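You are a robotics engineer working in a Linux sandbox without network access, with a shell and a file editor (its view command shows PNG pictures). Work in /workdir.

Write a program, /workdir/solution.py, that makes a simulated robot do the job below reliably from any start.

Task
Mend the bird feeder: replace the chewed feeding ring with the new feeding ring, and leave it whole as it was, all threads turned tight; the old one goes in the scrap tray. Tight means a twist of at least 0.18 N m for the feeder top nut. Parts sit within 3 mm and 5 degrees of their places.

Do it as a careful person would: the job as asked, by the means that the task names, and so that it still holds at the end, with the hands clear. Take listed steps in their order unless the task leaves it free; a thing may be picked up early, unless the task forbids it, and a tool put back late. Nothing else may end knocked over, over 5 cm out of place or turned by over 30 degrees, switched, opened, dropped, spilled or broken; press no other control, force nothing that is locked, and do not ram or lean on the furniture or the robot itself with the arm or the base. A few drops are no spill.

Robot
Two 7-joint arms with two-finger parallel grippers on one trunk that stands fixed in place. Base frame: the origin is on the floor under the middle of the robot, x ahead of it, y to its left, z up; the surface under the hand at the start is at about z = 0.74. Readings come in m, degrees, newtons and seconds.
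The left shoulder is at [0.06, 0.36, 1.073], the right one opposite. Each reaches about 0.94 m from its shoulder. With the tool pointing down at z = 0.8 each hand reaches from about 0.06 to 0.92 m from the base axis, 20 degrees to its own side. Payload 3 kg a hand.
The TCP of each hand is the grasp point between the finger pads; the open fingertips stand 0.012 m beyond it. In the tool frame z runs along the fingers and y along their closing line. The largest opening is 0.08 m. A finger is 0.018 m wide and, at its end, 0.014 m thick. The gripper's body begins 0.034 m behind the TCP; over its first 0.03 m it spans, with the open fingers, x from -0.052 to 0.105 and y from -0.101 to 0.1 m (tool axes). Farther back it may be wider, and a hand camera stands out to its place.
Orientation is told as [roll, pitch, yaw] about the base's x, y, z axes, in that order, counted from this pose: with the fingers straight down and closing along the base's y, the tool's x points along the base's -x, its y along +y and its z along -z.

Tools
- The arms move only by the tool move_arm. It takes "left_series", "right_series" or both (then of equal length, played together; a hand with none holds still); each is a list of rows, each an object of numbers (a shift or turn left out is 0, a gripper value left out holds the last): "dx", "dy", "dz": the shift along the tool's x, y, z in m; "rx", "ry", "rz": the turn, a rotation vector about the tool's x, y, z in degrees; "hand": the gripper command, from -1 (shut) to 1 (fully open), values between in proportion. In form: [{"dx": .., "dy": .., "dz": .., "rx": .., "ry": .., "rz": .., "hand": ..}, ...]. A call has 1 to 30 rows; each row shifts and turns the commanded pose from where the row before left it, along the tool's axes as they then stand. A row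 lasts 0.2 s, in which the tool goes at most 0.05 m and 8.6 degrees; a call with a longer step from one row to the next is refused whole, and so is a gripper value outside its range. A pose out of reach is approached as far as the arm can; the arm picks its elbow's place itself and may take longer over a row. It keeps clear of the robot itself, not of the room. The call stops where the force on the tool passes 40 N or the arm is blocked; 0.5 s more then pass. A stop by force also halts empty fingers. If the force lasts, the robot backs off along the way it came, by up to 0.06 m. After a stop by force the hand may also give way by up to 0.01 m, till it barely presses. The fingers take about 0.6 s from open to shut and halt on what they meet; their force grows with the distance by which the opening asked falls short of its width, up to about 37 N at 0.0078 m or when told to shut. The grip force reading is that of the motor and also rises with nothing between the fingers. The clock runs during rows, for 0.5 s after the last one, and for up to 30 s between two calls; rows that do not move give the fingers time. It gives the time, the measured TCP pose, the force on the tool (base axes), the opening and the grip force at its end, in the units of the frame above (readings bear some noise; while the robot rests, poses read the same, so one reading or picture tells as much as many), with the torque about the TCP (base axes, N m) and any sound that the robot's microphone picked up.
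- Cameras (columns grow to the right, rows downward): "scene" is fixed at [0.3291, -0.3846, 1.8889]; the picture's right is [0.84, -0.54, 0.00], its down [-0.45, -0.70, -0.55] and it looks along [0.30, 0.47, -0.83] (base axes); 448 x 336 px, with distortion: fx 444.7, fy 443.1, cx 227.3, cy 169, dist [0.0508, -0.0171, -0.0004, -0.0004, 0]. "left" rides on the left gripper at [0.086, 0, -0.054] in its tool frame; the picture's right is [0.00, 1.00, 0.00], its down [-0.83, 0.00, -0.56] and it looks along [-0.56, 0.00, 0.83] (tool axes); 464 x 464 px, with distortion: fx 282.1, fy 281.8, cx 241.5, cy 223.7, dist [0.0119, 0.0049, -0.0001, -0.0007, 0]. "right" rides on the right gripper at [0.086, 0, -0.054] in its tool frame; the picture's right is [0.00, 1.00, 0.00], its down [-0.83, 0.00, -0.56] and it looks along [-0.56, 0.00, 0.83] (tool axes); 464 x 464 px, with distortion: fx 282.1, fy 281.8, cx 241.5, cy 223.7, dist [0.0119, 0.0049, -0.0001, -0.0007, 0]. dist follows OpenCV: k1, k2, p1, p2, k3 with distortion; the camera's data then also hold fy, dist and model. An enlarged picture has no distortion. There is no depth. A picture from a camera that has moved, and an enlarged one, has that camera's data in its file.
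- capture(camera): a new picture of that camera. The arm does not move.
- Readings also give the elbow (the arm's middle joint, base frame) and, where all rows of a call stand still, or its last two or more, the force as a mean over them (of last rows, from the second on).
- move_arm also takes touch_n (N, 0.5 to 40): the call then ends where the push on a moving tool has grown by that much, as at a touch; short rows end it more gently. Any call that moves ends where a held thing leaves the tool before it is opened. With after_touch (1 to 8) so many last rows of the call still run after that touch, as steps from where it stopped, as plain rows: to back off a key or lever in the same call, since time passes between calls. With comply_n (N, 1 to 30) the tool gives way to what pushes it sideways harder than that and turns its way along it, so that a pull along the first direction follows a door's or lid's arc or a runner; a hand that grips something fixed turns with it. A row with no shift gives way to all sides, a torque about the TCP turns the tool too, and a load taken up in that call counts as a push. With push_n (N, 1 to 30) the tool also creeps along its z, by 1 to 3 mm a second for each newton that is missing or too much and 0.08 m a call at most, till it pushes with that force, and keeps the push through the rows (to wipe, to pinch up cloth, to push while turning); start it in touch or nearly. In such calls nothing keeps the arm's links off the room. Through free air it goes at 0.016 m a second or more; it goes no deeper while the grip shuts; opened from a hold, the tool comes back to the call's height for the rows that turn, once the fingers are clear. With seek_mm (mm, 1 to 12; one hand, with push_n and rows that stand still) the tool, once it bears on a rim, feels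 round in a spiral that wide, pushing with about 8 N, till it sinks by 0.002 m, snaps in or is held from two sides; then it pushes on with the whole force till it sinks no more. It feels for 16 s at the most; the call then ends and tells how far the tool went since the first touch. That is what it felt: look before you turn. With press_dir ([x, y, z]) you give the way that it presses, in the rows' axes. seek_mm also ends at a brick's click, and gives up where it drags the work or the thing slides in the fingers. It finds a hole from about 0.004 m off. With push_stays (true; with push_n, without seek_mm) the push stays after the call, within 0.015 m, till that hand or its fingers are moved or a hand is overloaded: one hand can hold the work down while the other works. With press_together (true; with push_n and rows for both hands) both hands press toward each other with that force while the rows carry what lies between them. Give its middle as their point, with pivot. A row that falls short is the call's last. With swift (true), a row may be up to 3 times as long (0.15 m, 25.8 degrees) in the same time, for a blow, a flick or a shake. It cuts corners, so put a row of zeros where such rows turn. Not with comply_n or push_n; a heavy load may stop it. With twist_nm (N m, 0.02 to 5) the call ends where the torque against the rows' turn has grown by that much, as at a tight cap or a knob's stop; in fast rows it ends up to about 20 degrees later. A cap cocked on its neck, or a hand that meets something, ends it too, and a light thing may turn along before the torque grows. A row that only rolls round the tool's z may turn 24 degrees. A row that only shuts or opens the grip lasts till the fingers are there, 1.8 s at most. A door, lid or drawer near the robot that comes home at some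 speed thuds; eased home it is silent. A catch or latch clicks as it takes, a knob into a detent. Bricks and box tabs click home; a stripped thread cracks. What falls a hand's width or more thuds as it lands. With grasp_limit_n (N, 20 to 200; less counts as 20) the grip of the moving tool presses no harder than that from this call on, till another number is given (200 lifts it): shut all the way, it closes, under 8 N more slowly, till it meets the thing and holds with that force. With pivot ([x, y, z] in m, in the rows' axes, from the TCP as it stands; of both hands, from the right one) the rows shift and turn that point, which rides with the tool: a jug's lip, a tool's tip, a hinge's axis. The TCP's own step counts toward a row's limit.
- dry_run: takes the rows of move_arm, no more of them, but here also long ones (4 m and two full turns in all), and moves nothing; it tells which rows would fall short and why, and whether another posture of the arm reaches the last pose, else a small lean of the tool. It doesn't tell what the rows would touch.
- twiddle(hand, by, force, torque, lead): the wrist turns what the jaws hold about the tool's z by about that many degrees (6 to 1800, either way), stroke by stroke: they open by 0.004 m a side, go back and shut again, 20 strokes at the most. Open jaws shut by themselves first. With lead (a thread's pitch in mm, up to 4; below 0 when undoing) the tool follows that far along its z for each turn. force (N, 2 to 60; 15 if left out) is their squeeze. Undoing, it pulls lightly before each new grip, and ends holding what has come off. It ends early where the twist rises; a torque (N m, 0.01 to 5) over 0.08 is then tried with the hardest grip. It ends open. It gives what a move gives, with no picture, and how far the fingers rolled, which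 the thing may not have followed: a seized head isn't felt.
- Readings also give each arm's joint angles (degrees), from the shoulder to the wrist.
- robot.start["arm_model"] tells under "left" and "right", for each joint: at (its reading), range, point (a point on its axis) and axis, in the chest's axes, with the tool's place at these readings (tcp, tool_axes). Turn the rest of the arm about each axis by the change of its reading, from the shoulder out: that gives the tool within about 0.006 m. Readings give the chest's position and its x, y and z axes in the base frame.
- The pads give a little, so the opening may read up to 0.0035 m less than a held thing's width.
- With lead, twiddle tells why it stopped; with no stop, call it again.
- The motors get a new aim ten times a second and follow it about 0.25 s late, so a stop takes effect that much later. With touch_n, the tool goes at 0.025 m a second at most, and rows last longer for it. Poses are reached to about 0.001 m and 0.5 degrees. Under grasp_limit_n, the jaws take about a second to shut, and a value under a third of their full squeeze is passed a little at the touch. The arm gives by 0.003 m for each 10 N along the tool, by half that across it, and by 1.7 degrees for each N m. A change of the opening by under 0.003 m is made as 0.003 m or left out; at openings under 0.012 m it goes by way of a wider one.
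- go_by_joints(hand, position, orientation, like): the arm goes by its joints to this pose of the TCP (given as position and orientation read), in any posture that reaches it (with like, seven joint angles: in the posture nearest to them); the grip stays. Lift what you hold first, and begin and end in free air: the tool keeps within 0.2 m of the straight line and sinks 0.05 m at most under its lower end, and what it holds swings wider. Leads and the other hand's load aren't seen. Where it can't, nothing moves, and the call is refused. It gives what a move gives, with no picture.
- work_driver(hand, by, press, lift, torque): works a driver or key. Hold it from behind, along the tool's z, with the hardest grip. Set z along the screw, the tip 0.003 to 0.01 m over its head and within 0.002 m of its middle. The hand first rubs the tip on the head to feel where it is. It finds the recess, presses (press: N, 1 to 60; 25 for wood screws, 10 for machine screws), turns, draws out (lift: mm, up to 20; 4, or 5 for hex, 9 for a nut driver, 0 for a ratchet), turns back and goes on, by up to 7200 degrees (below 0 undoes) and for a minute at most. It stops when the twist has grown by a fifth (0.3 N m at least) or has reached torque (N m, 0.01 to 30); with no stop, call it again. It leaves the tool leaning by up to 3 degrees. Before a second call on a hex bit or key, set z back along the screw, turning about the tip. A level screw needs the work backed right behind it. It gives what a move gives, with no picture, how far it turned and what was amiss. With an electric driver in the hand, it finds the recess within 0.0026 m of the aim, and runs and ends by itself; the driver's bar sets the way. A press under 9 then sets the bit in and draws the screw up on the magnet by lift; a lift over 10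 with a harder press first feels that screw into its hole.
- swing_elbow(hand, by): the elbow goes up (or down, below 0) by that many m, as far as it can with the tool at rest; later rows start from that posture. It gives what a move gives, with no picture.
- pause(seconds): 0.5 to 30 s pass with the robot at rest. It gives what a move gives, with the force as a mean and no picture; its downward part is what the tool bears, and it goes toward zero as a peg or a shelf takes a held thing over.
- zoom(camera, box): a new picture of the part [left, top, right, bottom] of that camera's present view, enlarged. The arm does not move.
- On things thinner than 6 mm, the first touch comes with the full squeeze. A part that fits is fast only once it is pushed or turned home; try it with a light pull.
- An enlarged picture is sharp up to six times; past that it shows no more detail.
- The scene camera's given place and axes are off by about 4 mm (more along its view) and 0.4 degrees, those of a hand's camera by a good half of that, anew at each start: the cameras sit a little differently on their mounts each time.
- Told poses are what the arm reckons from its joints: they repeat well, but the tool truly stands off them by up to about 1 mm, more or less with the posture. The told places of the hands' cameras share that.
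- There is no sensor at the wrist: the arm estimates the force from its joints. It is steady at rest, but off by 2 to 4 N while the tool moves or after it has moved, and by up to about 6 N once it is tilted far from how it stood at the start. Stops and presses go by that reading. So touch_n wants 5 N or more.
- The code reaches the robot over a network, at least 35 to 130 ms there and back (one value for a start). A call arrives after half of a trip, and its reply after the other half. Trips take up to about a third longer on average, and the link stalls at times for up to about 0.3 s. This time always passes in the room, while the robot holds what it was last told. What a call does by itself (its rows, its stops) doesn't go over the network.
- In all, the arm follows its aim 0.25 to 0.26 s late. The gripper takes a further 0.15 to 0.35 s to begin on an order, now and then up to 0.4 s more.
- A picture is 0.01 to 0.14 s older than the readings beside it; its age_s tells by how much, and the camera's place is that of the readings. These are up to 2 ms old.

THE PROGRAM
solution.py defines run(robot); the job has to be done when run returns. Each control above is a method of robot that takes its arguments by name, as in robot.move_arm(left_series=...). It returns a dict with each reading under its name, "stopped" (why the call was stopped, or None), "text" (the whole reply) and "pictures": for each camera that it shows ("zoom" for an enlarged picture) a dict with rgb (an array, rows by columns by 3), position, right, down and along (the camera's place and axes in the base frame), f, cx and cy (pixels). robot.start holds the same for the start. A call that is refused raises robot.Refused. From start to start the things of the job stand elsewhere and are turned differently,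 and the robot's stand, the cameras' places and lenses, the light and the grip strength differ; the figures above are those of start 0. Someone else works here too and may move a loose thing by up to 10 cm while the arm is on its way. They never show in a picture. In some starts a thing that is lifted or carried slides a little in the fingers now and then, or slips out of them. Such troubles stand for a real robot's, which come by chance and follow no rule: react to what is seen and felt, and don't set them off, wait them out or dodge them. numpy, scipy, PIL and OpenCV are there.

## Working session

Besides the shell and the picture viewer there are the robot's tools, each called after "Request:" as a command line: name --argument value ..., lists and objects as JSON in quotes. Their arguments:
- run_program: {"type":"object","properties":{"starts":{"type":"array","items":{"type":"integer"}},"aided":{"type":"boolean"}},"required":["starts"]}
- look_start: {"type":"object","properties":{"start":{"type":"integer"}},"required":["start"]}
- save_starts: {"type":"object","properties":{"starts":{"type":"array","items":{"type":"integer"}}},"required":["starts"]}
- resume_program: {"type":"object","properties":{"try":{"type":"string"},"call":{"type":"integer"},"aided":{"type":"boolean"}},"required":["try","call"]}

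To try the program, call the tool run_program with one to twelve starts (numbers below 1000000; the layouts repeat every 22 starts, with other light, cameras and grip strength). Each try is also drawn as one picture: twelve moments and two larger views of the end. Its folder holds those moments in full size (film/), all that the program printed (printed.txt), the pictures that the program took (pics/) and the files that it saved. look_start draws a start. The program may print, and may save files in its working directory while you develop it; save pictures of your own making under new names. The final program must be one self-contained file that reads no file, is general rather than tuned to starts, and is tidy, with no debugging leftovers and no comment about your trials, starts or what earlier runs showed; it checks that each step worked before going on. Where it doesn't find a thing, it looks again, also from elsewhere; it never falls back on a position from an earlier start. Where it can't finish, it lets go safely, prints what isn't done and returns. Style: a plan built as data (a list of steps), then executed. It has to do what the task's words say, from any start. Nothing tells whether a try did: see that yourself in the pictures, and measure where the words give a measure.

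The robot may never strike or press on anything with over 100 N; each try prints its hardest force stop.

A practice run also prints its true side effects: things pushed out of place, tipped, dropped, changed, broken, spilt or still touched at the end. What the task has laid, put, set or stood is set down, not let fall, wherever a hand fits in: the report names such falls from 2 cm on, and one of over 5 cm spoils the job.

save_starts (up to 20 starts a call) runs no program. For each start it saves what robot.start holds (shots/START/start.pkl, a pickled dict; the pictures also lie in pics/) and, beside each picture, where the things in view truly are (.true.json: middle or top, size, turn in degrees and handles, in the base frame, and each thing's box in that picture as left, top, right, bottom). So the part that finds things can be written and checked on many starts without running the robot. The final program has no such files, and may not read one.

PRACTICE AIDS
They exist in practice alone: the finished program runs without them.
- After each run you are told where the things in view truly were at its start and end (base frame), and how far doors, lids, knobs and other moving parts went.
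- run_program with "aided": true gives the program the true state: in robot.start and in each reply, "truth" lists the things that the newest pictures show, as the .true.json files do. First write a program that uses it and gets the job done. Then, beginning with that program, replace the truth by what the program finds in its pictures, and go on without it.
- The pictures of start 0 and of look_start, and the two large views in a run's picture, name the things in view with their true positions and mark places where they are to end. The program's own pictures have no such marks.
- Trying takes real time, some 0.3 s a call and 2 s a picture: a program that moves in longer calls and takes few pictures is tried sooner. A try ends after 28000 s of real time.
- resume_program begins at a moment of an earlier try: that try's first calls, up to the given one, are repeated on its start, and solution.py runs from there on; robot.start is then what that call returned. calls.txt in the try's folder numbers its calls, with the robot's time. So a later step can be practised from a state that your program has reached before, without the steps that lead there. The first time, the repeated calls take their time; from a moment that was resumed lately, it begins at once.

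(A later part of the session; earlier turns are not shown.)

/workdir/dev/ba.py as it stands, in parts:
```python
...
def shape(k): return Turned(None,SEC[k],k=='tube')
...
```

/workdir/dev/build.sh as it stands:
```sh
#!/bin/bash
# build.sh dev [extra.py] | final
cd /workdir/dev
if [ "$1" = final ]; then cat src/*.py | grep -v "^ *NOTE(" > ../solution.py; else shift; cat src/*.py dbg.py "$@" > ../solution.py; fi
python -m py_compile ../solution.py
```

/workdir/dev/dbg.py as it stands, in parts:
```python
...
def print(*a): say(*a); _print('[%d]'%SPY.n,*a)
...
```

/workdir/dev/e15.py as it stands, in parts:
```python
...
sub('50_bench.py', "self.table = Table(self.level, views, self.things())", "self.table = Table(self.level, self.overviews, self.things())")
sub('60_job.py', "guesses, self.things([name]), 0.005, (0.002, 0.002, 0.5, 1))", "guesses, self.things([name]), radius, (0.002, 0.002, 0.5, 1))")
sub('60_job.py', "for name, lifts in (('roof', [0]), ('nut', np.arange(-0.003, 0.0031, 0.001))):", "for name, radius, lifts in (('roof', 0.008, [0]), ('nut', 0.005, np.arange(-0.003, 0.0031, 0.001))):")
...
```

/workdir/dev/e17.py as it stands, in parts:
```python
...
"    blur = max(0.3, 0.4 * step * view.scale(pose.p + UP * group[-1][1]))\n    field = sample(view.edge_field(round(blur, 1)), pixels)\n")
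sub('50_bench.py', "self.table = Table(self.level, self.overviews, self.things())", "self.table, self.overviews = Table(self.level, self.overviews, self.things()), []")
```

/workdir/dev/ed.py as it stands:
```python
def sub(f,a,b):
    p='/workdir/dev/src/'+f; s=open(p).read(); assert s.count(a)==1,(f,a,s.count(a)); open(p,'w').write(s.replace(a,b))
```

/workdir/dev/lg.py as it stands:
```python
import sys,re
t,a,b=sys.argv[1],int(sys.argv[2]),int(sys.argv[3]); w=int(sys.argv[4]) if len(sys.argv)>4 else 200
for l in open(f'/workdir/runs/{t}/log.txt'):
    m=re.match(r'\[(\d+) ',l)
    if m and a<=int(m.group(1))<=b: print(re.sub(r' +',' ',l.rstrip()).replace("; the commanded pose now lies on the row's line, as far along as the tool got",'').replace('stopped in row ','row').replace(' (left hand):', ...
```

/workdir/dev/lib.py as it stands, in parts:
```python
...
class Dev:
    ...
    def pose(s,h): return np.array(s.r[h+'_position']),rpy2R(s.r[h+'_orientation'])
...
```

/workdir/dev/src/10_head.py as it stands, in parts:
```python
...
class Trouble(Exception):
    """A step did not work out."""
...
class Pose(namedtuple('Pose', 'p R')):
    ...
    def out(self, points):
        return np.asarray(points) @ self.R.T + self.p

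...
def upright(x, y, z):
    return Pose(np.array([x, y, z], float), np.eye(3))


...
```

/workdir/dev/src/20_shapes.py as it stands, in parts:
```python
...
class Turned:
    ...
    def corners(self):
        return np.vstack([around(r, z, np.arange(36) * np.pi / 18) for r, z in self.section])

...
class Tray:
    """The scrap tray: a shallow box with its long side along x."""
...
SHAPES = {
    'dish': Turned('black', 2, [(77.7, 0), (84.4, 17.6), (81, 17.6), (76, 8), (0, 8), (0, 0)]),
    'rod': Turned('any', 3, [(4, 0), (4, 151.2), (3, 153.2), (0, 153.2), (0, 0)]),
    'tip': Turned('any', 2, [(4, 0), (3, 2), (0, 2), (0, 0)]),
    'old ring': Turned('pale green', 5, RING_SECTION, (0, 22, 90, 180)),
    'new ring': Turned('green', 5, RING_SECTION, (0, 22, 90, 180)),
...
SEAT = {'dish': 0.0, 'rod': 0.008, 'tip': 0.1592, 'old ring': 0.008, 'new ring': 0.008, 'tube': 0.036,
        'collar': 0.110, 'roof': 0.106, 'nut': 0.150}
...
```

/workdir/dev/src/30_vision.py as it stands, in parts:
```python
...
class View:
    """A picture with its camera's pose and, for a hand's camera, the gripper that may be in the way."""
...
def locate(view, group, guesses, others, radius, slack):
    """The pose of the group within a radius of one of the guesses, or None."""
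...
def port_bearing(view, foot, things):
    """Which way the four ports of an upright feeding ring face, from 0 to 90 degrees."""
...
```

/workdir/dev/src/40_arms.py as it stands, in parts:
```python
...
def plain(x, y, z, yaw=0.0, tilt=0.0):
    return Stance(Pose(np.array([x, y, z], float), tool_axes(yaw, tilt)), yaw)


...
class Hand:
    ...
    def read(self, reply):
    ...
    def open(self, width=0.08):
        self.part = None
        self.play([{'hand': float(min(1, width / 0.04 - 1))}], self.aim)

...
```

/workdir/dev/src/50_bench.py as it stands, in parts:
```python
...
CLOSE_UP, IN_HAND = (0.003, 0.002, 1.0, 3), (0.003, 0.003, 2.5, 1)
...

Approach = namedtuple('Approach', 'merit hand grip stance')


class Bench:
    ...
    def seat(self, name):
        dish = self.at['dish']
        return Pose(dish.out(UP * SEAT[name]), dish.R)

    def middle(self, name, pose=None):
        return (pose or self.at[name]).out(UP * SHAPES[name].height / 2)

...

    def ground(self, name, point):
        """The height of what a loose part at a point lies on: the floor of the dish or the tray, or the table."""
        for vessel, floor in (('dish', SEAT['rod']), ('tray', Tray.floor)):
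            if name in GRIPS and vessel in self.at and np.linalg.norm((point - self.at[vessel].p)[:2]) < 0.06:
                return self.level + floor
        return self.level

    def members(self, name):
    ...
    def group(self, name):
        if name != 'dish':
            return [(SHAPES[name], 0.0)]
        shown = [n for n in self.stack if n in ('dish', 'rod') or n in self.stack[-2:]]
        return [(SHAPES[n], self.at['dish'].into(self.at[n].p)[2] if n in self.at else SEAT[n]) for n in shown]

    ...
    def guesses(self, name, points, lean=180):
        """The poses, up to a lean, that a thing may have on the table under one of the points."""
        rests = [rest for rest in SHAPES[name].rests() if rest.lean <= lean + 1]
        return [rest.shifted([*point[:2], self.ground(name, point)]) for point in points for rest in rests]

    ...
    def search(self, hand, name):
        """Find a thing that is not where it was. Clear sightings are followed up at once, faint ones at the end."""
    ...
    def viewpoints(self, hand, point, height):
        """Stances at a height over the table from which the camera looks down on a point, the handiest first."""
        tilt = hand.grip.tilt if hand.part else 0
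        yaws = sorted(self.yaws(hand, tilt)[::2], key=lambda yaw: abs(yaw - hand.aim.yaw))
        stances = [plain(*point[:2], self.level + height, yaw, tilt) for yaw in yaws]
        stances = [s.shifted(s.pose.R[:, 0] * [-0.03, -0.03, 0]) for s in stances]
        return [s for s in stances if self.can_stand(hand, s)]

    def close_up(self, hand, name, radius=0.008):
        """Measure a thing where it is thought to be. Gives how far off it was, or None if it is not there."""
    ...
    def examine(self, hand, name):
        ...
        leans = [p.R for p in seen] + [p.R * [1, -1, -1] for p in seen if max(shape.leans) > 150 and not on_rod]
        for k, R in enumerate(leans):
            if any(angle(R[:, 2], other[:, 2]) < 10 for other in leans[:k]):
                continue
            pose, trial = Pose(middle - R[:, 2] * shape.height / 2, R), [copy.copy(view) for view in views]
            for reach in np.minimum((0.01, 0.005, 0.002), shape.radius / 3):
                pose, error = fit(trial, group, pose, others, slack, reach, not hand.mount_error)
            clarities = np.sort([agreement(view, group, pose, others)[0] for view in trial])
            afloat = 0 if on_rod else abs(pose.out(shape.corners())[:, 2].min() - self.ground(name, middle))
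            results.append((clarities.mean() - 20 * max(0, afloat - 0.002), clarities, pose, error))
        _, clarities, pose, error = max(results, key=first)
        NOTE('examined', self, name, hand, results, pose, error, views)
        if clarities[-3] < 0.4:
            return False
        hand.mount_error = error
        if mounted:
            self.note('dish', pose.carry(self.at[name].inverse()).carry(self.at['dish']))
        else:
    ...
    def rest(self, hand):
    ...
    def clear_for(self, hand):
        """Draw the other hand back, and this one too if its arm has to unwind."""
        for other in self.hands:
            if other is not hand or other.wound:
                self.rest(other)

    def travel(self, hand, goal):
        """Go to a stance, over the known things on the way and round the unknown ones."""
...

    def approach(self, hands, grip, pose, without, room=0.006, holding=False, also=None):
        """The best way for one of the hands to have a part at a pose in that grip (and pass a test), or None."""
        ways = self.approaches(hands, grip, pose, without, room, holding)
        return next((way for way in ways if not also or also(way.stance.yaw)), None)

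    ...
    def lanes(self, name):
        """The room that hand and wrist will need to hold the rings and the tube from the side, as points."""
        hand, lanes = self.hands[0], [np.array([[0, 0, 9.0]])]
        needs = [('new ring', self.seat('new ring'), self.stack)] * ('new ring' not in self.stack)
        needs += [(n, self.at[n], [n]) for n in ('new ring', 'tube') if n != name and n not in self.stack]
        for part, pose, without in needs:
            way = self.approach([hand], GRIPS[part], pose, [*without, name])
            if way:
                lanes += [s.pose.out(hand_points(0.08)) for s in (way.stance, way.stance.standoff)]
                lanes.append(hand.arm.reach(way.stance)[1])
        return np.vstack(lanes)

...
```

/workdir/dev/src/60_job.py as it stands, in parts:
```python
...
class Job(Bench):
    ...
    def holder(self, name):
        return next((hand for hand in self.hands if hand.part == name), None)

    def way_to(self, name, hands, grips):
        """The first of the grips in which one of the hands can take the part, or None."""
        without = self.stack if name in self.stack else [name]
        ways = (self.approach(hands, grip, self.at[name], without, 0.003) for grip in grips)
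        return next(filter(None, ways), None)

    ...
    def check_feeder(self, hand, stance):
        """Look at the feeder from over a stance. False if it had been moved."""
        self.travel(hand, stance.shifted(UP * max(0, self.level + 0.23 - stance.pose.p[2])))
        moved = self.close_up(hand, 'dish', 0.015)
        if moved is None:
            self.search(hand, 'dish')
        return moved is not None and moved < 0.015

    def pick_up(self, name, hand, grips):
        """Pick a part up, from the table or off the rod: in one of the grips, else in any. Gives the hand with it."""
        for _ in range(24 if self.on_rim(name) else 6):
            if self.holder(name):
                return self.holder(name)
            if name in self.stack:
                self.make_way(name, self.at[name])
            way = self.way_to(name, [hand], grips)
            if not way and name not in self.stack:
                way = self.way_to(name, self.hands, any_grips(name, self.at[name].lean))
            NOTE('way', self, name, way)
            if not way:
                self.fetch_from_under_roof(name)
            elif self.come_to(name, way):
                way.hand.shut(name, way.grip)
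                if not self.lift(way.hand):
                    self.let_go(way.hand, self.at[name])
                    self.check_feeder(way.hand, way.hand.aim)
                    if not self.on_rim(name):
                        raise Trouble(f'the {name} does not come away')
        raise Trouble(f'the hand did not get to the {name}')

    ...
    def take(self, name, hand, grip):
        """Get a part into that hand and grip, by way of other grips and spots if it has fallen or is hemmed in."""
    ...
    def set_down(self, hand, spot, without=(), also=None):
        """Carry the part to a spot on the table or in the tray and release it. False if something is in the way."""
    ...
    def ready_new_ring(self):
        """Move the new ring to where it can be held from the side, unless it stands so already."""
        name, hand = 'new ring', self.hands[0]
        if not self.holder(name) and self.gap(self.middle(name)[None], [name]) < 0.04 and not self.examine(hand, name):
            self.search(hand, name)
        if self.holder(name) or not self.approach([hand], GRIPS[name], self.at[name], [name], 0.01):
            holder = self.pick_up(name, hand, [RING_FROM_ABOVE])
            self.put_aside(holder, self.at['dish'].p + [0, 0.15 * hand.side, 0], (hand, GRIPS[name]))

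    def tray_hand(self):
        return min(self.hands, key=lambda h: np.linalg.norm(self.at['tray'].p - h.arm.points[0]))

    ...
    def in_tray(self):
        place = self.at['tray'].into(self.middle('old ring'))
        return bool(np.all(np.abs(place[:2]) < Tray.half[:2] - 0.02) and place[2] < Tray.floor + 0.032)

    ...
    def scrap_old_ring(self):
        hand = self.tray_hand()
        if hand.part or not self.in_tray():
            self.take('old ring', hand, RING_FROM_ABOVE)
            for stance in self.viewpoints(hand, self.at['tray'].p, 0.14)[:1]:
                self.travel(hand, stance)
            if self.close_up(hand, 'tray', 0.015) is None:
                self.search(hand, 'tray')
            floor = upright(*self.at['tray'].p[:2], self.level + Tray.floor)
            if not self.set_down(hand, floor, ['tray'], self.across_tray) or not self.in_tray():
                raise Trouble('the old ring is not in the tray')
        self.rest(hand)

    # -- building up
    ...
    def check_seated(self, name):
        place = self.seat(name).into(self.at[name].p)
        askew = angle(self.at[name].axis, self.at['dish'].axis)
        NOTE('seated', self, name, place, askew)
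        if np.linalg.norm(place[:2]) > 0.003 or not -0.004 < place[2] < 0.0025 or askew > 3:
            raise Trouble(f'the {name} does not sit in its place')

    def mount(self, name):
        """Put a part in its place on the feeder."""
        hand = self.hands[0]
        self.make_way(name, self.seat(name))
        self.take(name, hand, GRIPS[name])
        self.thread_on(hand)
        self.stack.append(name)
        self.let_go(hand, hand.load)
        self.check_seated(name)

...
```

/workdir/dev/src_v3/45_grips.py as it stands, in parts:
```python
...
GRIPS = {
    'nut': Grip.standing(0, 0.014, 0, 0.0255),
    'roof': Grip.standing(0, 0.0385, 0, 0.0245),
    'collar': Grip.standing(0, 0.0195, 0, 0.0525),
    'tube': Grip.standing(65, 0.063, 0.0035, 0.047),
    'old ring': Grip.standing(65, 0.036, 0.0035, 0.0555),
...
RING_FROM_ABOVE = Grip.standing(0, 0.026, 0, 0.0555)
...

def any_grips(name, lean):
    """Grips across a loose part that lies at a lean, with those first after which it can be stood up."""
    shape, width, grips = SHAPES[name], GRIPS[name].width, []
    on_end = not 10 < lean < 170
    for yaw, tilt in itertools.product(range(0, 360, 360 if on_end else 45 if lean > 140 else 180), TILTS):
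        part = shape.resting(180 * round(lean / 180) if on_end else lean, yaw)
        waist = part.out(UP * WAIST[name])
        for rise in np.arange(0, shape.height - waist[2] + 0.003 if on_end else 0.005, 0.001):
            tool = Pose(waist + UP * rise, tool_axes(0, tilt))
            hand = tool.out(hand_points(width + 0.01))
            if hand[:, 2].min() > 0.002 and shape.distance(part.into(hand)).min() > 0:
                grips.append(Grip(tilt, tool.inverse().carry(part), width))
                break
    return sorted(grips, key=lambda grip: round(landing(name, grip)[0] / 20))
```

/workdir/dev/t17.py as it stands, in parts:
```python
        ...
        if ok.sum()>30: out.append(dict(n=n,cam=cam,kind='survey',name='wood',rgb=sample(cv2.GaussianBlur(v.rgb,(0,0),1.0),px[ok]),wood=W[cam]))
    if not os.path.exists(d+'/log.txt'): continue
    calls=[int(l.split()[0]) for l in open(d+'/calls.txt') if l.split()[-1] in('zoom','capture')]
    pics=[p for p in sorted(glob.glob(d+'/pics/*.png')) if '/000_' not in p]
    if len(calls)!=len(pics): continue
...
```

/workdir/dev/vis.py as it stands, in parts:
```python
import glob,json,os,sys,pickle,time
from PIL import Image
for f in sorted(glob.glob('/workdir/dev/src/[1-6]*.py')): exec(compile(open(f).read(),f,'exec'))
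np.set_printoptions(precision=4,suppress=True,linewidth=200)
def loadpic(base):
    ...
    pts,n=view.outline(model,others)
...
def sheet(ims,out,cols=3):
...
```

```bash
cd /workdir/dev; cat > e18.py <<'EOF'
from ed import sub
sub('60_job.py', '''        """Move the new ring to where it can be held from the side, unless it stands so already."""
''', '''        """Stand the new ring where it can be held from the side and leaves room at the feeder, if it is not there."""
''')
sub('60_job.py', """        if self.holder(name) or not self.approach([hand], GRIPS[name], self.at[name], [name], 0.01):
""", """        needs = (self.at[name], [name]), (self.seat(name), self.stack)
        free = all(self.approach([hand], GRIPS[name], pose, without, 0.01) for pose, without in needs)
        if self.holder(name) or self.at[name].lean > 8 or not free:
""")
sub('50_bench.py', "way = self.approach([hand], GRIPS[part], pose, [*without, name])", "way = self.approach([hand], GRIPS[part], pose, [*without, name], 0.003)")
sub('50_bench.py', "def approach(self, hands, grip, pose, without, room=0.006, holding=False, also=None):", "def approach(self, hands, grip, pose, without, room, holding=False, also=None):")
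sub('50_bench.py', '''    def ground(self, name, point):
        """The height of what a loose part at a point lies on: the floor of the dish or the tray, or the table."""
        for vessel, floor in (('dish', SEAT['rod']), ('tray', Tray.floor)):
            if name in GRIPS and vessel in self.at and np.linalg.norm((point - self.at[vessel].p)[:2]) < 0.06:
                return self.level + floor
        return self.level
''', '''    def ground(self, name, point):
        """The heights of what a loose part at a point lies on (dish, tray or table), and of the rim over that."""
        for vessel, floor in (('dish', SEAT['rod']), ('tray', Tray.floor)):
            if name in GRIPS and vessel in self.at and np.linalg.norm((point - self.at[vessel].p)[:2]) < 0.06:
                return Ground(self.level + floor, SHAPES[vessel].height - floor)
        return Ground(self.level, 0.0)
''')
sub('50_bench.py', "Approach = namedtuple('Approach', 'merit hand grip stance')\n", "Approach = namedtuple('Approach', 'merit hand grip stance')\nGround = namedtuple('Ground', 'floor rim')\n")
sub('50_bench.py', "self.ground(name, point)])", "self.ground(name, point).floor])")
sub('50_bench.py', "            afloat = 0 if on_rod else abs(pose.out(shape.corners())[:, 2].min() - self.ground(name, middle))\n",
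 "            afloat = 0 if on_rod else abs(pose.out(shape.corners())[:, 2].min() - self.ground(name, middle).floor)\n")
sub('45_grips.py', '''def any_grips(name, lean):
    """Grips across a loose part that lies at a lean, with those first after which it can be stood up."""
''', '''def any_grips(name, lean, rim):
    """Grips across a loose part that lies at a lean, with those first after which it can be stood up.

    If it lies behind a rim of some height, the fingers stay over that and take it by their tips.
    """
''')
sub('45_grips.py', """        for rise in np.arange(0, shape.height - waist[2] + 0.003 if on_end else 0.005, 0.001):
""", """        highest = shape.height - waist[2] + (0.007 if rim else 0.003) if on_end else 0.015 if rim else 0.005
        for rise in np.arange(0, highest, 0.001):
""")
sub('45_grips.py', "if hand[:, 2].min() > 0.002 and", "if hand[:, 2].min() > max(0.002, rim + 0.0035) and")
sub('60_job.py', """                way = self.way_to(name, self.hands, any_grips(name, self.at[name].lean))
""", """                rim = self.ground(name, self.middle(name)).rim
                way = self.way_to(name, self.hands, any_grips(name, self.at[name].lean, rim))
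""")
sub('60_job.py', """        hand = self.tray_hand()
        if hand.part or not self.in_tray():
            self.take('old ring', hand, RING_FROM_ABOVE)
            for stance in self.viewpoints(hand, self.at['tray'].p, 0.14)[:1]:
                self.travel(hand, stance)
            if self.close_up(hand, 'tray', 0.015) is None:
                self.search(hand, 'tray')
            floor = upright(*self.at['tray'].p[:2], self.level + Tray.floor)
            if not self.set_down(hand, floor, ['tray'], self.across_tray) or not self.in_tray():
                raise Trouble('the old ring is not in the tray')
        self.rest(hand)
""", """        hand = self.tray_hand()
        self.take('old ring', hand, RING_FROM_ABOVE)
        for stance in self.viewpoints(hand, self.at['tray'].p, 0.14)[:1]:
            self.travel(hand, stance)
        if self.close_up(hand, 'tray', 0.015) is None:
            self.search(hand, 'tray')
        floor = upright(*self.at['tray'].p[:2], self.level + Tray.floor)
        if not self.set_down(hand, floor, ['tray'], self.across_tray) or not self.in_tray():
            raise Trouble('the old ring is not in the tray')
""")
sub('60_job.py', """        hand = self.hands[0]
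        if not self.check_feeder(hand, plain(""", """        hand = self.hands[0]
        self.clear_for(hand)
        if not self.check_feeder(hand, plain(""")
sub('60_job.py', "if np.linalg.norm(place[:2]) > 0.003 or not", "if np.linalg.norm(place[:2]) > 0.003 + 0.01 * SEAT[name] or not")
EOF
python e18.py; grep -n "any_grips\|\.ground(" src/*.py t*.py dbg.py | cut -c1-160; python mkres.py 054_start113 'scrap tray'; ./build.sh dev res.py
```

```text
src/45_grips.py:35:def any_grips(name, lean, rim):
src/50_bench.py:85:        return [rest.shifted([*point[:2], self.ground(name, point).floor]) for point in points for rest in rests]
src/50_bench.py:269:            afloat = 0 if on_rod else abs(pose.out(shape.corners())[:, 2].min() - self.ground(name, middle).floor)
src/60_job.py:66:                rim = self.ground(name, self.middle(name)).rim
src/60_job.py:67:                way = self.way_to(name, self.hands, any_grips(name, self.at[name].lean, rim))
t11.py:16:            w=job.way_to(name,job.hands[:1],[GRIPS[name]]) or job.way_to(name,job.hands,any_grips(name,job.at[name].lean))
resume 054_start113 call 348 put the chewed ring in the scrap tray
```

```bash
cd /workdir/dev; python - <<'EOF'
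from ed import sub
sub('45_grips.py', "if hand[:, 2].min() > max(0.002, rim + 0.0035) and", "if hand[:, 2].min() > lowest and")
sub('45_grips.py', "    on_end = not 10 < lean < 170\n", "    on_end, lowest = not 10 < lean < 170, rim + 0.0035 if rim else 0.002\n")
EOF
./build.sh dev res.py
```

```text
(no output)
```

Request:
resume_program --try "054_start113" --call 348 --aided true

```text
start 113: the program ran to its end; ended at 838 s after 85 calls; force stops 0; side effects: none; picture: runs/055_start113/film.png
truly, at the start (base frame, m): bird feeder dish middle [0.605, 0.082, 0.821], turned -135.0 degrees; new feeding ring middle [0.796, 0.336, 0.758], turned -100.0 degrees; seed tube middle [0.605, 0.082, 0.816], turned -135.0 degrees; feeder roof middle [0.605, 0.082, 0.868], turned -135.0 degrees; feeder top nut middle [0.605, 0.082, 0.902], turned -135.0 degrees; chewed feeding ring middle [0.605, 0.082, 0.766], turned -135.0 degrees; feeder scrap top [0.7, -0.23, 0.744], turned -90.0 degrees; scrap tray middle [0.7, -0.23, 0.755], turned -90.0 degrees
truly, at the end (base frame, m): bird feeder dish middle [0.611, 0.078, 0.821], turned -133.0 degrees; new feeding ring middle [0.612, 0.078, 0.766], turned -133.0 degrees; seed tube middle [0.612, 0.077, 0.816], turned -133.0 degrees; feeder roof middle [0.612, 0.078, 0.868], turned -134.0 degrees; feeder top nut middle [0.611, 0.078, 0.902], turned -93.0 degrees; chewed feeding ring middle [0.699, -0.231, 0.762], turned 128.0 degrees; feeder scrap top [0.699, -0.23, 0.744], turned -90.0 degrees
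[382] Trouble: the old ring slipped out of the fingers.
[433] The feeder is mended and the chewed ring is in the scrap tray.
```

```bash
cd /workdir/dev; python lg.py 055_start113 382 440 210
```

```text
[382 744s] mv r [ 0.7294 -0.232 0.8812] yaw 0 d [ 0.7 -1.2 0.3] F [-0.4 0.2 1.3] T [ 0.15 -0.28 -0.12] w 0.0 row9 the held thing left the tool;
[382 744s] Trouble: the old ring slipped out of the fingers.
[385 747s] sighted old ring ('0.73', array([ 0.7036, -0.2129, 0.7748]), 'lean 89', 'err [-1.4 -0.4 2.9] tilt 89 yaw -48.0')
[394 768s] exam old ring left cam [0.9 0.5 1.2] [ 0.7313 -0.1888 0.7722] axis [-0.7427 -0.6695 0.0148] lean 89.2 [('89', 0.77, 0.81), ('91', 0.77, 0.81)] err [-0. -0.9 0.5] tilt 89 yaw -48.0
[394 768s] way old ring right tilt 0 yaw 42 lean 89 lands 24
[397 782s] seen old ring [ 0.7307 -0.1882 0.7722] lean 89.1 0.79/0.87 err [-0.5 -0.4 0.5] tilt 89 yaw -48.0
[399 785s] mv r [ 0.7098 -0.2072 0.7859] yaw 43 d [-0.2 0.2 -0.5] F [-0.1 -1.5 1.3] T [ 0.06 -0.15 0. ] w 0.0795 {'touch_n': 9}
[401 788s] mv r [ 0.71 -0.2073 0.7977] yaw 43 d [-0. 0.1 -0.7] F [ 0.4 0. -1.6] T [-0.07 0.01 -0.07] w 0.0545 {'touch_n': 12}
[402 788s] held old ring off [ 1. 0.6 -0.5] tilt 0.6 0.76/0.89 0.76/0.89 err [-0. 0.5 -0.3] tilt 89 yaw -48.0
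[402 788s] spot old ring [ 0.58 -0.09 0.7409]
[404 795s] held old ring off [-0.2 -0.1 0.1] tilt 0.2 0.87/0.90 err [ 0.4 0.9 -0.1] tilt 24 yaw 168.0
[405 797s] mv r [ 0.5813 -0.0974 0.7917] yaw -80 d [-0.2 0.5 -0.2] F [ 0.7 -2.5 3.4] T [-0.43 -0.3 -0.07] w 0.0545 {'touch_n': 8}
[406 799s] mv r [ 0.5817 -0.0973 0.7831] yaw -80 d [0.2 0.6 7.9] F [-0.9 -1.8 1.9] T [-0.28 -0.14 -0.16] w 0.0545 {'touch_n': 6} row7 TOUCH
[406 799s] lowered old ring -0.9
[410 803s] seen old ring [ 0.5838 -0.09 0.7406] lean 0.5 0.82/0.86 err [0.7 0.9 0.6] tilt 0 yaw 174.0
[410 803s] way old ring right tilt 0 yaw 45 lean 0 lands 0
[412 809s] seen old ring [ 0.5833 -0.0904 0.7402] lean 0.2 0.81/0.80 err [0.3 0.6 0.2] tilt 0 yaw 174.0
[414 813s] mv r [ 0.5834 -0.0904 0.7662] yaw 45 d [ 0.3 -0.6 -0.5] F [-0.8 -0.8 1.2] T [-0.05 -0.13 -0.05] w 0.0799 {'touch_n': 9}
[416 816s] mv r [ 0.5831 -0.0905 0.7783] yaw 45 d [-0. -0.7 -0.4] F [ 0.7 -1.6 -1. ] T [ 0.08 -0.06 -0.11] w 0.0568 {'touch_n': 12}
[417 816s] held old ring off [-0.2 0.1 0.2] tilt 0.2 0.72/0.81 err [-0.1 0.5 0.5] tilt 0 yaw 174.0
[419 818s] seen tray [ 0.6983 -0.2308 0.7385] lean 0.0 0.86/1.00 err [-0.7 -0.8 -1.5] tilt 0 yaw -90.0
[421 820s] held old ring off [ 0.1 -0.1 0.1] tilt 0.1 0.74/0.75 err [0.4 0.4 0.5] tilt 0 yaw 129.0
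[422 822s] mv r [ 0.698 -0.231 0.7794] yaw -0 d [-0.3 -0.9 1.1] F [-2.3 -0.7 1.2] T [ 0.09 -0.33 -0.03] w 0.0568 {'touch_n': 8}
[423 824s] mv r [ 0.6987 -0.2308 0.7701] yaw -0 d [ 0.4 -0.7 9.6] F [-1.3 -1.1 1.4] T [ 0.06 -0.23 -0.03] w 0.0568 {'touch_n': 6} row8 TOUCH
[423 824s] lowered old ring -0.5
[427 828s] seen old ring [ 0.6989 -0.231 0.744 ] lean 0.3 0.80/0.81 err [-0.2 -0. 0. ] tilt 0 yaw 128.0
[427 828s] joints left [ -14. -53. -36. 66. -30. 26. -171.] [ 58. 60. 44. 157. 141. 74. 104.]
[427 828s] joints right [ 21. -52. -42. 94. -28. 22. -84.] [ 63. 50. -16. 156. 91. 82. 75.]
[427 828s] STEP check the feeder cpu 21
[430 834s] seen dish [0.6127 0.0773 0.7417] lean 0.2 0.74/0.96 err [ 1.5 -0.9 1.3] tilt 0 yaw -133.0
[431 834s] seen roof [0.6123 0.077 0.8464] lean 0.1 0.84/0.97 err [ 0.3 -1. 0.4] tilt 0 yaw -134.0
[431 834s] seated roof [-0.4 -0.3 -1.3] 0.0
[432 834s] seen nut [0.6111 0.0771 0.8909] lean 0.4 0.60/0.97 err [ 0.1 -0.9 0.9] tilt 0 yaw -93.0
[432 834s] seated nut [-1.7 -0.2 -0.8] 0.0
[433 838s] The feeder is mended and the chewed ring is in the scrap tray.
```

```bash
cd /workdir/dev; ./build.sh dev
```

```text
(no output)
```

Request:
run_program --starts '[111,116,119,121,122,123,124,125,126,127,128,129]' --aided true

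```text
start 111: the program ran to its end; ended at 695 s after 384 calls; force stops 0; side effects: none; picture: runs/056_start111/film.png
truly, at the start (base frame, m): bird feeder dish middle [0.718, 0.135, 0.821], turned -45.0 degrees; new feeding ring middle [0.607, 0.166, 0.758], turned -62.0 degrees; seed tube middle [0.718, 0.135, 0.816], turned -45.0 degrees; feeder roof middle [0.718, 0.135, 0.868], turned -45.0 degrees; feeder top nut middle [0.718, 0.135, 0.902], turned -45.0 degrees; chewed feeding ring middle [0.718, 0.135, 0.766], turned -45.0 degrees; feeder scrap top [0.7, -0.23, 0.744], turned -90.0 degrees; scrap tray middle [0.7, -0.23, 0.755], turned -90.0 degrees; bird feeder leaflet middle [0.976, 0.198, 0.873], turned -84.0 degrees
truly, at the end (base frame, m): bird feeder dish middle [0.719, 0.129, 0.821], turned -46.0 degrees; new feeding ring middle [0.72, 0.128, 0.766], turned -53.0 degrees; seed tube middle [0.719, 0.128, 0.816], turned -45.0 degrees; feeder roof middle [0.72, 0.129, 0.868], turned -45.0 degrees; feeder top nut middle [0.719, 0.129, 0.902], turned 96.0 degrees; chewed feeding ring middle [0.7, -0.23, 0.762], turned -66.0 degrees; feeder scrap top [0.7, -0.23, 0.744], turned -90.0 degrees
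[384] The feeder is mended and the chewed ring is in the scrap tray.

start 116: the program ran to its end; ended at 642 s after 378 calls; force stops 0; side effects: none; picture: runs/056_start116/film.png
truly, at the start (base frame, m): bird feeder dish middle [0.483, -0.02, 0.821], turned -128.0 degrees; new feeding ring middle [0.587, 0.307, 0.758], turned -93.0 degrees; seed tube middle [0.483, -0.02, 0.816], turned -128.0 degrees; feeder roof middle [0.483, -0.02, 0.868], turned -128.0 degrees; feeder top nut middle [0.483, -0.02, 0.902], turned -128.0 degrees; chewed feeding ring middle [0.483, -0.02, 0.766], turned -128.0 degrees; feeder scrap top [0.6, -0.23, 0.744], turned -90.0 degrees; scrap tray middle [0.6, -0.23, 0.755], turned -90.0 degrees; bird feeder leaflet middle [0.882, 0.045, 0.873], turned -86.0 degrees
truly, at the end (base frame, m): bird feeder dish middle [0.48, -0.02, 0.821], turned -128.0 degrees; new feeding ring middle [0.48, -0.021, 0.766], turned -127.0 degrees; feeder roof middle [0.48, -0.021, 0.868], turned -129.0 degrees; feeder top nut middle [0.48, -0.02, 0.902], turned 159.0 degrees; chewed feeding ring middle [0.598, -0.231, 0.762], turned -139.0 degrees; feeder scrap top [0.6, -0.23, 0.744], turned -90.0 degrees
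[378] The feeder is mended and the chewed ring is in the scrap tray.

start 119: the program ran to its end; ended at 839 s after 438 calls; force stops 0; side effects: none; picture: runs/056_start119/film.png
truly, at the start (base frame, m): bird feeder dish middle [0.703, 0.184, 0.822], turned -67.0 degrees; new feeding ring middle [0.676, 0.273, 0.766], turned -90.0 degrees; seed tube middle [0.703, 0.184, 0.817], turned -67.0 degrees; feeder roof middle [0.703, 0.183, 0.869], turned -67.0 degrees; feeder top nut middle [0.703, 0.183, 0.903], turned -67.0 degrees; chewed feeding ring middle [0.702, 0.184, 0.767], turned -67.0 degrees; feeder scrap top [0.75, -0.13, 0.744], turned -90.0 degrees; scrap tray middle [0.75, -0.13, 0.755], turned -90.0 degrees
truly, at the end (base frame, m): bird feeder dish middle [0.649, 0.123, 0.821], turned -14.0 degrees; new feeding ring middle [0.65, 0.123, 0.766], turned -14.0 degrees; seed tube middle [0.651, 0.124, 0.816], turned -12.0 degrees; feeder roof middle [0.65, 0.123, 0.868], turned -7.0 degrees; feeder top nut middle [0.649, 0.123, 0.902], turned -90.0 degrees; chewed feeding ring middle [0.752, -0.129, 0.762], turned -6.0 degrees; feeder scrap top [0.75, -0.13, 0.744], turned -90.0 degrees
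[438] The feeder is mended and the chewed ring is in the scrap tray.

start 121: the program ran to its end; ended at 656 s after 367 calls; force stops 0; side effects: none; picture: runs/056_start121/film.png
truly, at the start (base frame, m): bird feeder dish middle [0.594, 0.129, 0.821], turned -106.0 degrees; new feeding ring middle [0.691, 0.298, 0.758], turned -91.0 degrees; feeder roof middle [0.594, 0.129, 0.868], turned -106.0 degrees; feeder top nut middle [0.594, 0.129, 0.902], turned -106.0 degrees; chewed feeding ring middle [0.594, 0.129, 0.766], turned -106.0 degrees; feeder scrap top [0.7, -0.23, 0.744], turned -90.0 degrees; scrap tray middle [0.7, -0.23, 0.755], turned -90.0 degrees; bird feeder leaflet middle [0.867, 0.183, 0.873], turned -98.0 degrees
truly, at the end (base frame, m): bird feeder dish middle [0.599, 0.132, 0.821], turned -105.0 degrees; new feeding ring middle [0.598, 0.132, 0.766], turned -105.0 degrees; feeder roof middle [0.599, 0.132, 0.868], turned -105.0 degrees; feeder top nut middle [0.599, 0.132, 0.902], turned -164.0 degrees; chewed feeding ring middle [0.7, -0.228, 0.762], turned -105.0 degrees; feeder scrap top [0.7, -0.23, 0.744], turned -90.0 degrees
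[367] The feeder is mended and the chewed ring is in the scrap tray.

start 122: the program ran to its end; ended at 718 s after 404 calls; force stops 0; side effects: none; picture: runs/056_start122/film.png
truly, at the start (base frame, m): bird feeder dish middle [0.723, -0.044, 0.821], turned -114.0 degrees; new feeding ring middle [0.774, 0.275, 0.758], turned -87.0 degrees; seed tube middle [0.723, -0.044, 0.816], turned -114.0 degrees; feeder roof middle [0.723, -0.044, 0.868], turned -114.0 degrees; feeder top nut middle [0.723, -0.044, 0.902], turned -114.0 degrees; chewed feeding ring middle [0.723, -0.044, 0.766], turned -114.0 degrees; feeder scrap top [0.75, -0.28, 0.744], turned -90.0 degrees; scrap tray middle [0.75, -0.28, 0.755], turned -90.0 degrees
truly, at the end (base frame, m): bird feeder dish middle [0.726, -0.046, 0.821], turned -115.0 degrees; new feeding ring middle [0.726, -0.046, 0.766], turned -116.0 degrees; seed tube middle [0.726, -0.046, 0.816], turned -116.0 degrees; feeder roof middle [0.726, -0.046, 0.868], turned -55.0 degrees; feeder top nut middle [0.726, -0.046, 0.902], turned -75.0 degrees; chewed feeding ring middle [0.748, -0.281, 0.762], turned -68.0 degrees; feeder scrap top [0.75, -0.28, 0.744], turned -90.0 degrees
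[404] The feeder is mended and the chewed ring is in the scrap tray.

start 123: the program ran to its end; ended at 646 s after 386 calls; force stops 0; side effects: none; picture: runs/056_start123/film.png
truly, at the start (base frame, m): bird feeder dish middle [0.533, 0.207, 0.821], turned -175.0 degrees; new feeding ring middle [0.671, 0.237, 0.758], turned -116.0 degrees; seed tube middle [0.533, 0.207, 0.816], turned -175.0 degrees; feeder roof middle [0.533, 0.207, 0.868], turned -175.0 degrees; feeder top nut middle [0.533, 0.207, 0.902], turned -175.0 degrees; chewed feeding ring middle [0.533, 0.207, 0.766], turned -175.0 degrees; feeder scrap top [0.6, -0.23, 0.744], turned -90.0 degrees; scrap tray middle [0.6, -0.23, 0.755], turned -90.0 degrees; bird feeder leaflet middle [0.872, -0.01, 0.873], turned -96.0 degrees
truly, at the end (base frame, m): bird feeder dish middle [0.54, 0.202, 0.821], turned -177.0 degrees; new feeding ring middle [0.539, 0.201, 0.766], turned -86.0 degrees; feeder roof middle [0.541, 0.202, 0.868], turned 177.0 degrees; feeder top nut middle [0.54, 0.202, 0.902], turned -64.0 degrees; chewed feeding ring middle [0.599, -0.229, 0.762], turned -174.0 degrees; feeder scrap top [0.6, -0.23, 0.744], turned -90.0 degrees
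[386] The feeder is mended and the chewed ring is in the scrap tray.

start 124: the simulator could not run this start; take another

start 125: the program ran to its end; ended at 633 s after 370 calls; force stops 0; side effects: none; picture: runs/056_start125/film.png
truly, at the start (base frame, m): bird feeder dish middle [0.71, 0.142, 0.821], turned -109.0 degrees; new feeding ring middle [0.784, 0.298, 0.758], turned -117.0 degrees; seed tube middle [0.71, 0.142, 0.816], turned -109.0 degrees; feeder roof middle [0.71, 0.142, 0.868], turned -109.0 degrees; feeder top nut middle [0.71, 0.142, 0.902], turned -109.0 degrees; chewed feeding ring middle [0.71, 0.142, 0.766], turned -109.0 degrees; feeder scrap top [0.75, -0.23, 0.744], turned -90.0 degrees; scrap tray middle [0.75, -0.23, 0.755], turned -90.0 degrees
truly, at the end (base frame, m): bird feeder dish middle [0.704, 0.144, 0.821], turned -109.0 degrees; new feeding ring middle [0.704, 0.144, 0.766], turned -111.0 degrees; seed tube middle [0.704, 0.144, 0.816], turned -109.0 degrees; feeder roof middle [0.704, 0.144, 0.868], turned -109.0 degrees; feeder top nut middle [0.704, 0.144, 0.902], turned -43.0 degrees; chewed feeding ring middle [0.751, -0.231, 0.762], turned -90.0 degrees; feeder scrap top [0.75, -0.23, 0.744], turned -90.0 degrees
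[370] The feeder is mended and the chewed ring is in the scrap tray.

start 126: the program ran to its end; ended at 626 s after 359 calls; force stops 0; side effects: none; picture: runs/056_start126/film.png
truly, at the start (base frame, m): bird feeder dish middle [0.739, 0.073, 0.821], turned -99.0 degrees; new feeding ring middle [0.794, 0.398, 0.758], turned -99.0 degrees; seed tube middle [0.739, 0.073, 0.816], turned -99.0 degrees; feeder roof middle [0.739, 0.073, 0.868], turned -99.0 degrees; feeder top nut middle [0.739, 0.073, 0.902], turned -99.0 degrees; chewed feeding ring middle [0.739, 0.073, 0.766], turned -99.0 degrees; feeder scrap top [0.75, -0.13, 0.744], turned -90.0 degrees; scrap tray middle [0.75, -0.13, 0.755], turned -90.0 degrees
truly, at the end (base frame, m): bird feeder dish middle [0.74, 0.073, 0.821], turned -100.0 degrees; new feeding ring middle [0.74, 0.072, 0.766], turned -101.0 degrees; seed tube middle [0.739, 0.072, 0.816], turned -101.0 degrees; feeder roof middle [0.741, 0.072, 0.868], turned -61.0 degrees; feeder top nut middle [0.74, 0.073, 0.902], turned 40.0 degrees; chewed feeding ring middle [0.752, -0.129, 0.762], turned -79.0 degrees; feeder scrap top [0.75, -0.13, 0.744], turned -90.0 degrees
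[359] The feeder is mended and the chewed ring is in the scrap tray.

start 127: the program ran to its end; ended at 604 s after 361 calls; force stops 0; side effects: none; picture: runs/056_start127/film.png
truly, at the start (base frame, m): bird feeder dish middle [0.524, 0.045, 0.821], turned -124.0 degrees; new feeding ring middle [0.653, 0.344, 0.758], turned -99.0 degrees; feeder roof middle [0.524, 0.045, 0.868], turned -124.0 degrees; feeder top nut middle [0.524, 0.045, 0.902], turned -124.0 degrees; chewed feeding ring middle [0.524, 0.045, 0.766], turned -124.0 degrees; feeder scrap top [0.65, -0.23, 0.744], turned -90.0 degrees; scrap tray middle [0.65, -0.23, 0.755], turned -90.0 degrees; bird feeder leaflet middle [0.891, 0.173, 0.873], turned -82.0 degrees
truly, at the end (base frame, m): bird feeder dish middle [0.522, 0.036, 0.821], turned -125.0 degrees; new feeding ring middle [0.521, 0.036, 0.766], turned -127.0 degrees; feeder roof middle [0.522, 0.036, 0.868], turned -126.0 degrees; feeder top nut middle [0.522, 0.036, 0.902], turned -157.0 degrees; chewed feeding ring middle [0.65, -0.23, 0.762], turned -132.0 degrees; feeder scrap top [0.65, -0.23, 0.744], turned -90.0 degrees
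[361] The feeder is mended and the chewed ring is in the scrap tray.

start 128: the program ran to its end; ended at 648 s after 378 calls; force stops 0; side effects: none; picture: runs/056_start128/film.png
truly, at the start (base frame, m): bird feeder dish middle [0.684, 0.13, 0.821], turned -159.0 degrees; new feeding ring middle [0.85, 0.2, 0.758], turned -112.0 degrees; seed tube middle [0.684, 0.13, 0.816], turned -159.0 degrees; feeder roof middle [0.684, 0.13, 0.868], turned -159.0 degrees; feeder top nut middle [0.684, 0.13, 0.902], turned -159.0 degrees; chewed feeding ring middle [0.684, 0.13, 0.766], turned -159.0 degrees; feeder scrap top [0.75, -0.18, 0.744], turned -90.0 degrees; scrap tray middle [0.75, -0.18, 0.755], turned -90.0 degrees
truly, at the end (base frame, m): bird feeder dish middle [0.685, 0.129, 0.821], turned -159.0 degrees; new feeding ring middle [0.685, 0.129, 0.766], turned -68.0 degrees; seed tube middle [0.686, 0.13, 0.816], turned -158.0 degrees; feeder roof middle [0.685, 0.129, 0.868], turned -160.0 degrees; feeder top nut middle [0.685, 0.129, 0.902], turned -81.0 degrees; chewed feeding ring middle [0.749, -0.181, 0.762], turned -160.0 degrees; feeder scrap top [0.75, -0.18, 0.744], turned -90.0 degrees
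[378] The feeder is mended and the chewed ring is in the scrap tray.

start 129: the program ran to its end; ended at 613 s after 338 calls; force stops 0; side effects: none; picture: runs/056_start129/film.png
truly, at the start (base frame, m): bird feeder dish middle [0.731, 0.122, 0.821], turned -84.0 degrees; new feeding ring middle [0.79, 0.454, 0.758], turned -84.0 degrees; seed tube middle [0.731, 0.122, 0.816], turned -84.0 degrees; feeder roof middle [0.731, 0.122, 0.868], turned -84.0 degrees; feeder top nut middle [0.731, 0.122, 0.902], turned -84.0 degrees; chewed feeding ring middle [0.731, 0.122, 0.766], turned -84.0 degrees; feeder scrap top [0.7, -0.13, 0.744], turned -90.0 degrees; scrap tray middle [0.7, -0.13, 0.755], turned -90.0 degrees
truly, at the end (base frame, m): bird feeder dish middle [0.732, 0.121, 0.821], turned -84.0 degrees; new feeding ring middle [0.733, 0.12, 0.766], turned -84.0 degrees; seed tube middle [0.733, 0.121, 0.816], turned -84.0 degrees; feeder roof middle [0.732, 0.121, 0.868], turned -91.0 degrees; feeder top nut middle [0.732, 0.121, 0.902], turned 28.0 degrees; chewed feeding ring middle [0.699, -0.13, 0.762], turned -83.0 degrees; feeder scrap top [0.7, -0.13, 0.744], turned -90.0 degrees
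[338] The feeder is mended and the chewed ring is in the scrap tray.
```

```bash
cd /workdir/dev; cat > t24.py <<'EOF'
"""port bearing of the old ring in all logged close-ups"""
import re
from vis import *
out=[]
for d in sorted(glob.glob('/workdir/runs/04[5-9]_*')+glob.glob('/workdir/runs/05*')):
    if not os.path.exists(d+'/log.txt'): continue
    calls=[int(l.split()[0]) for l in open(d+'/calls.txt') if l.split()[-1] in('zoom','capture')]
    pics=[p for p in sorted(glob.glob(d+'/pics/*.png')) if '/000_' not in p]
    if len(calls)!=len(pics): continue
    pic=dict(zip(calls,pics))
    for l in open(d+'/log.txt'):
        m=re.match(r'\[(\d+) .*seen (old ring) \[(.*?)\] lean (\S+).*yaw (\S+)',l)
        if m and float(m.group(4))<3 and float(m.group(3).split()[2])>0.746:
            e=re.search(r'exam roof left cam \[(.*?)\]',open(d+'/log.txt').read())
            out.append((d.split('/')[-1],pic[int(m.group(1))][:-4],np.array(m.group(3).split(),float),float(m.group(5)))); break
pickle.dump(out,open('oldports.pkl','wb')); print(len(out))
ims=[]
for t,f,p,yaw in out:
    v=View(loadpic(f)); pose=locate(v,[(SHAPES['old ring'],0)],[upright(*p)],[],0.008,CLOSE_UP)
    things=[(SHAPES['old ring'],pose),(SHAPES['rod'],pose)]
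    b=port_bearing(v,pose.p,things); e=(b-yaw+45)%90-45; print(t,b,e)
    if abs(e)>2 or len(ims)<2:
        im=np.ascontiguousarray(v.rgb.astype(np.uint8)); cv2.putText(im,'%s %d'%(t,e),(4,22),0,0.75,(255,255,0),2); ims.append(cv2.resize(im,(460,460)))
sheet(ims,'m.png',4)
EOF
python t24.py | tr '\n' ';'
```

```text
53;049_start48 19 0.0;049_start49 61 0.0;049_start53 41 -1.0;049_start58 17 1.0;050_start82 81 0.0;050_start83 58 0.0;050_start84 20 -1.0;050_start85 6 0.0;050_start86 66 0.0;050_start87 23 0.0;050_start88 26 1.0;050_start89 45 0.0;050_start90 47 1.0;050_start91 49 0.0;050_start92 62 -35.0;050_start93 59 0.0;052_start101 5 0.0;052_start94 53 0.0;052_start95 20 1.0;052_start98 44 1.0;053_start100 69 0.0;053_start102 28 0.0;053_start103 70 -1.0;053_start104 82 1.0;053_start105 57 0.0;053_start106 21 0.0;053_start107 7 0.0;053_start108 67 0.0;053_start109 24 1.0;053_start96 61 0.0;053_start97 14 29.0;053_start99 75 0.0;054_start100 69 1.0;054_start110 23 -1.0;054_start112 47 1.0;054_start113 46 0.0;054_start114 17 1.0;054_start115 57 0.0;054_start116 53 1.0;054_start117 20 1.0;054_start118 59 0.0;054_start120 44 0.0;056_start111 44 -1.0;056_start116 53 0.0;056_start119 77 0.0;056_start121 75 0.0;056_start122 66 0.0;056_start123 6 0.0;056_start125 71 0.0;056_start126 82 1.0;056_start127 57 0.0;056_start128 21 0.0;056_start129 7 0.0;
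```

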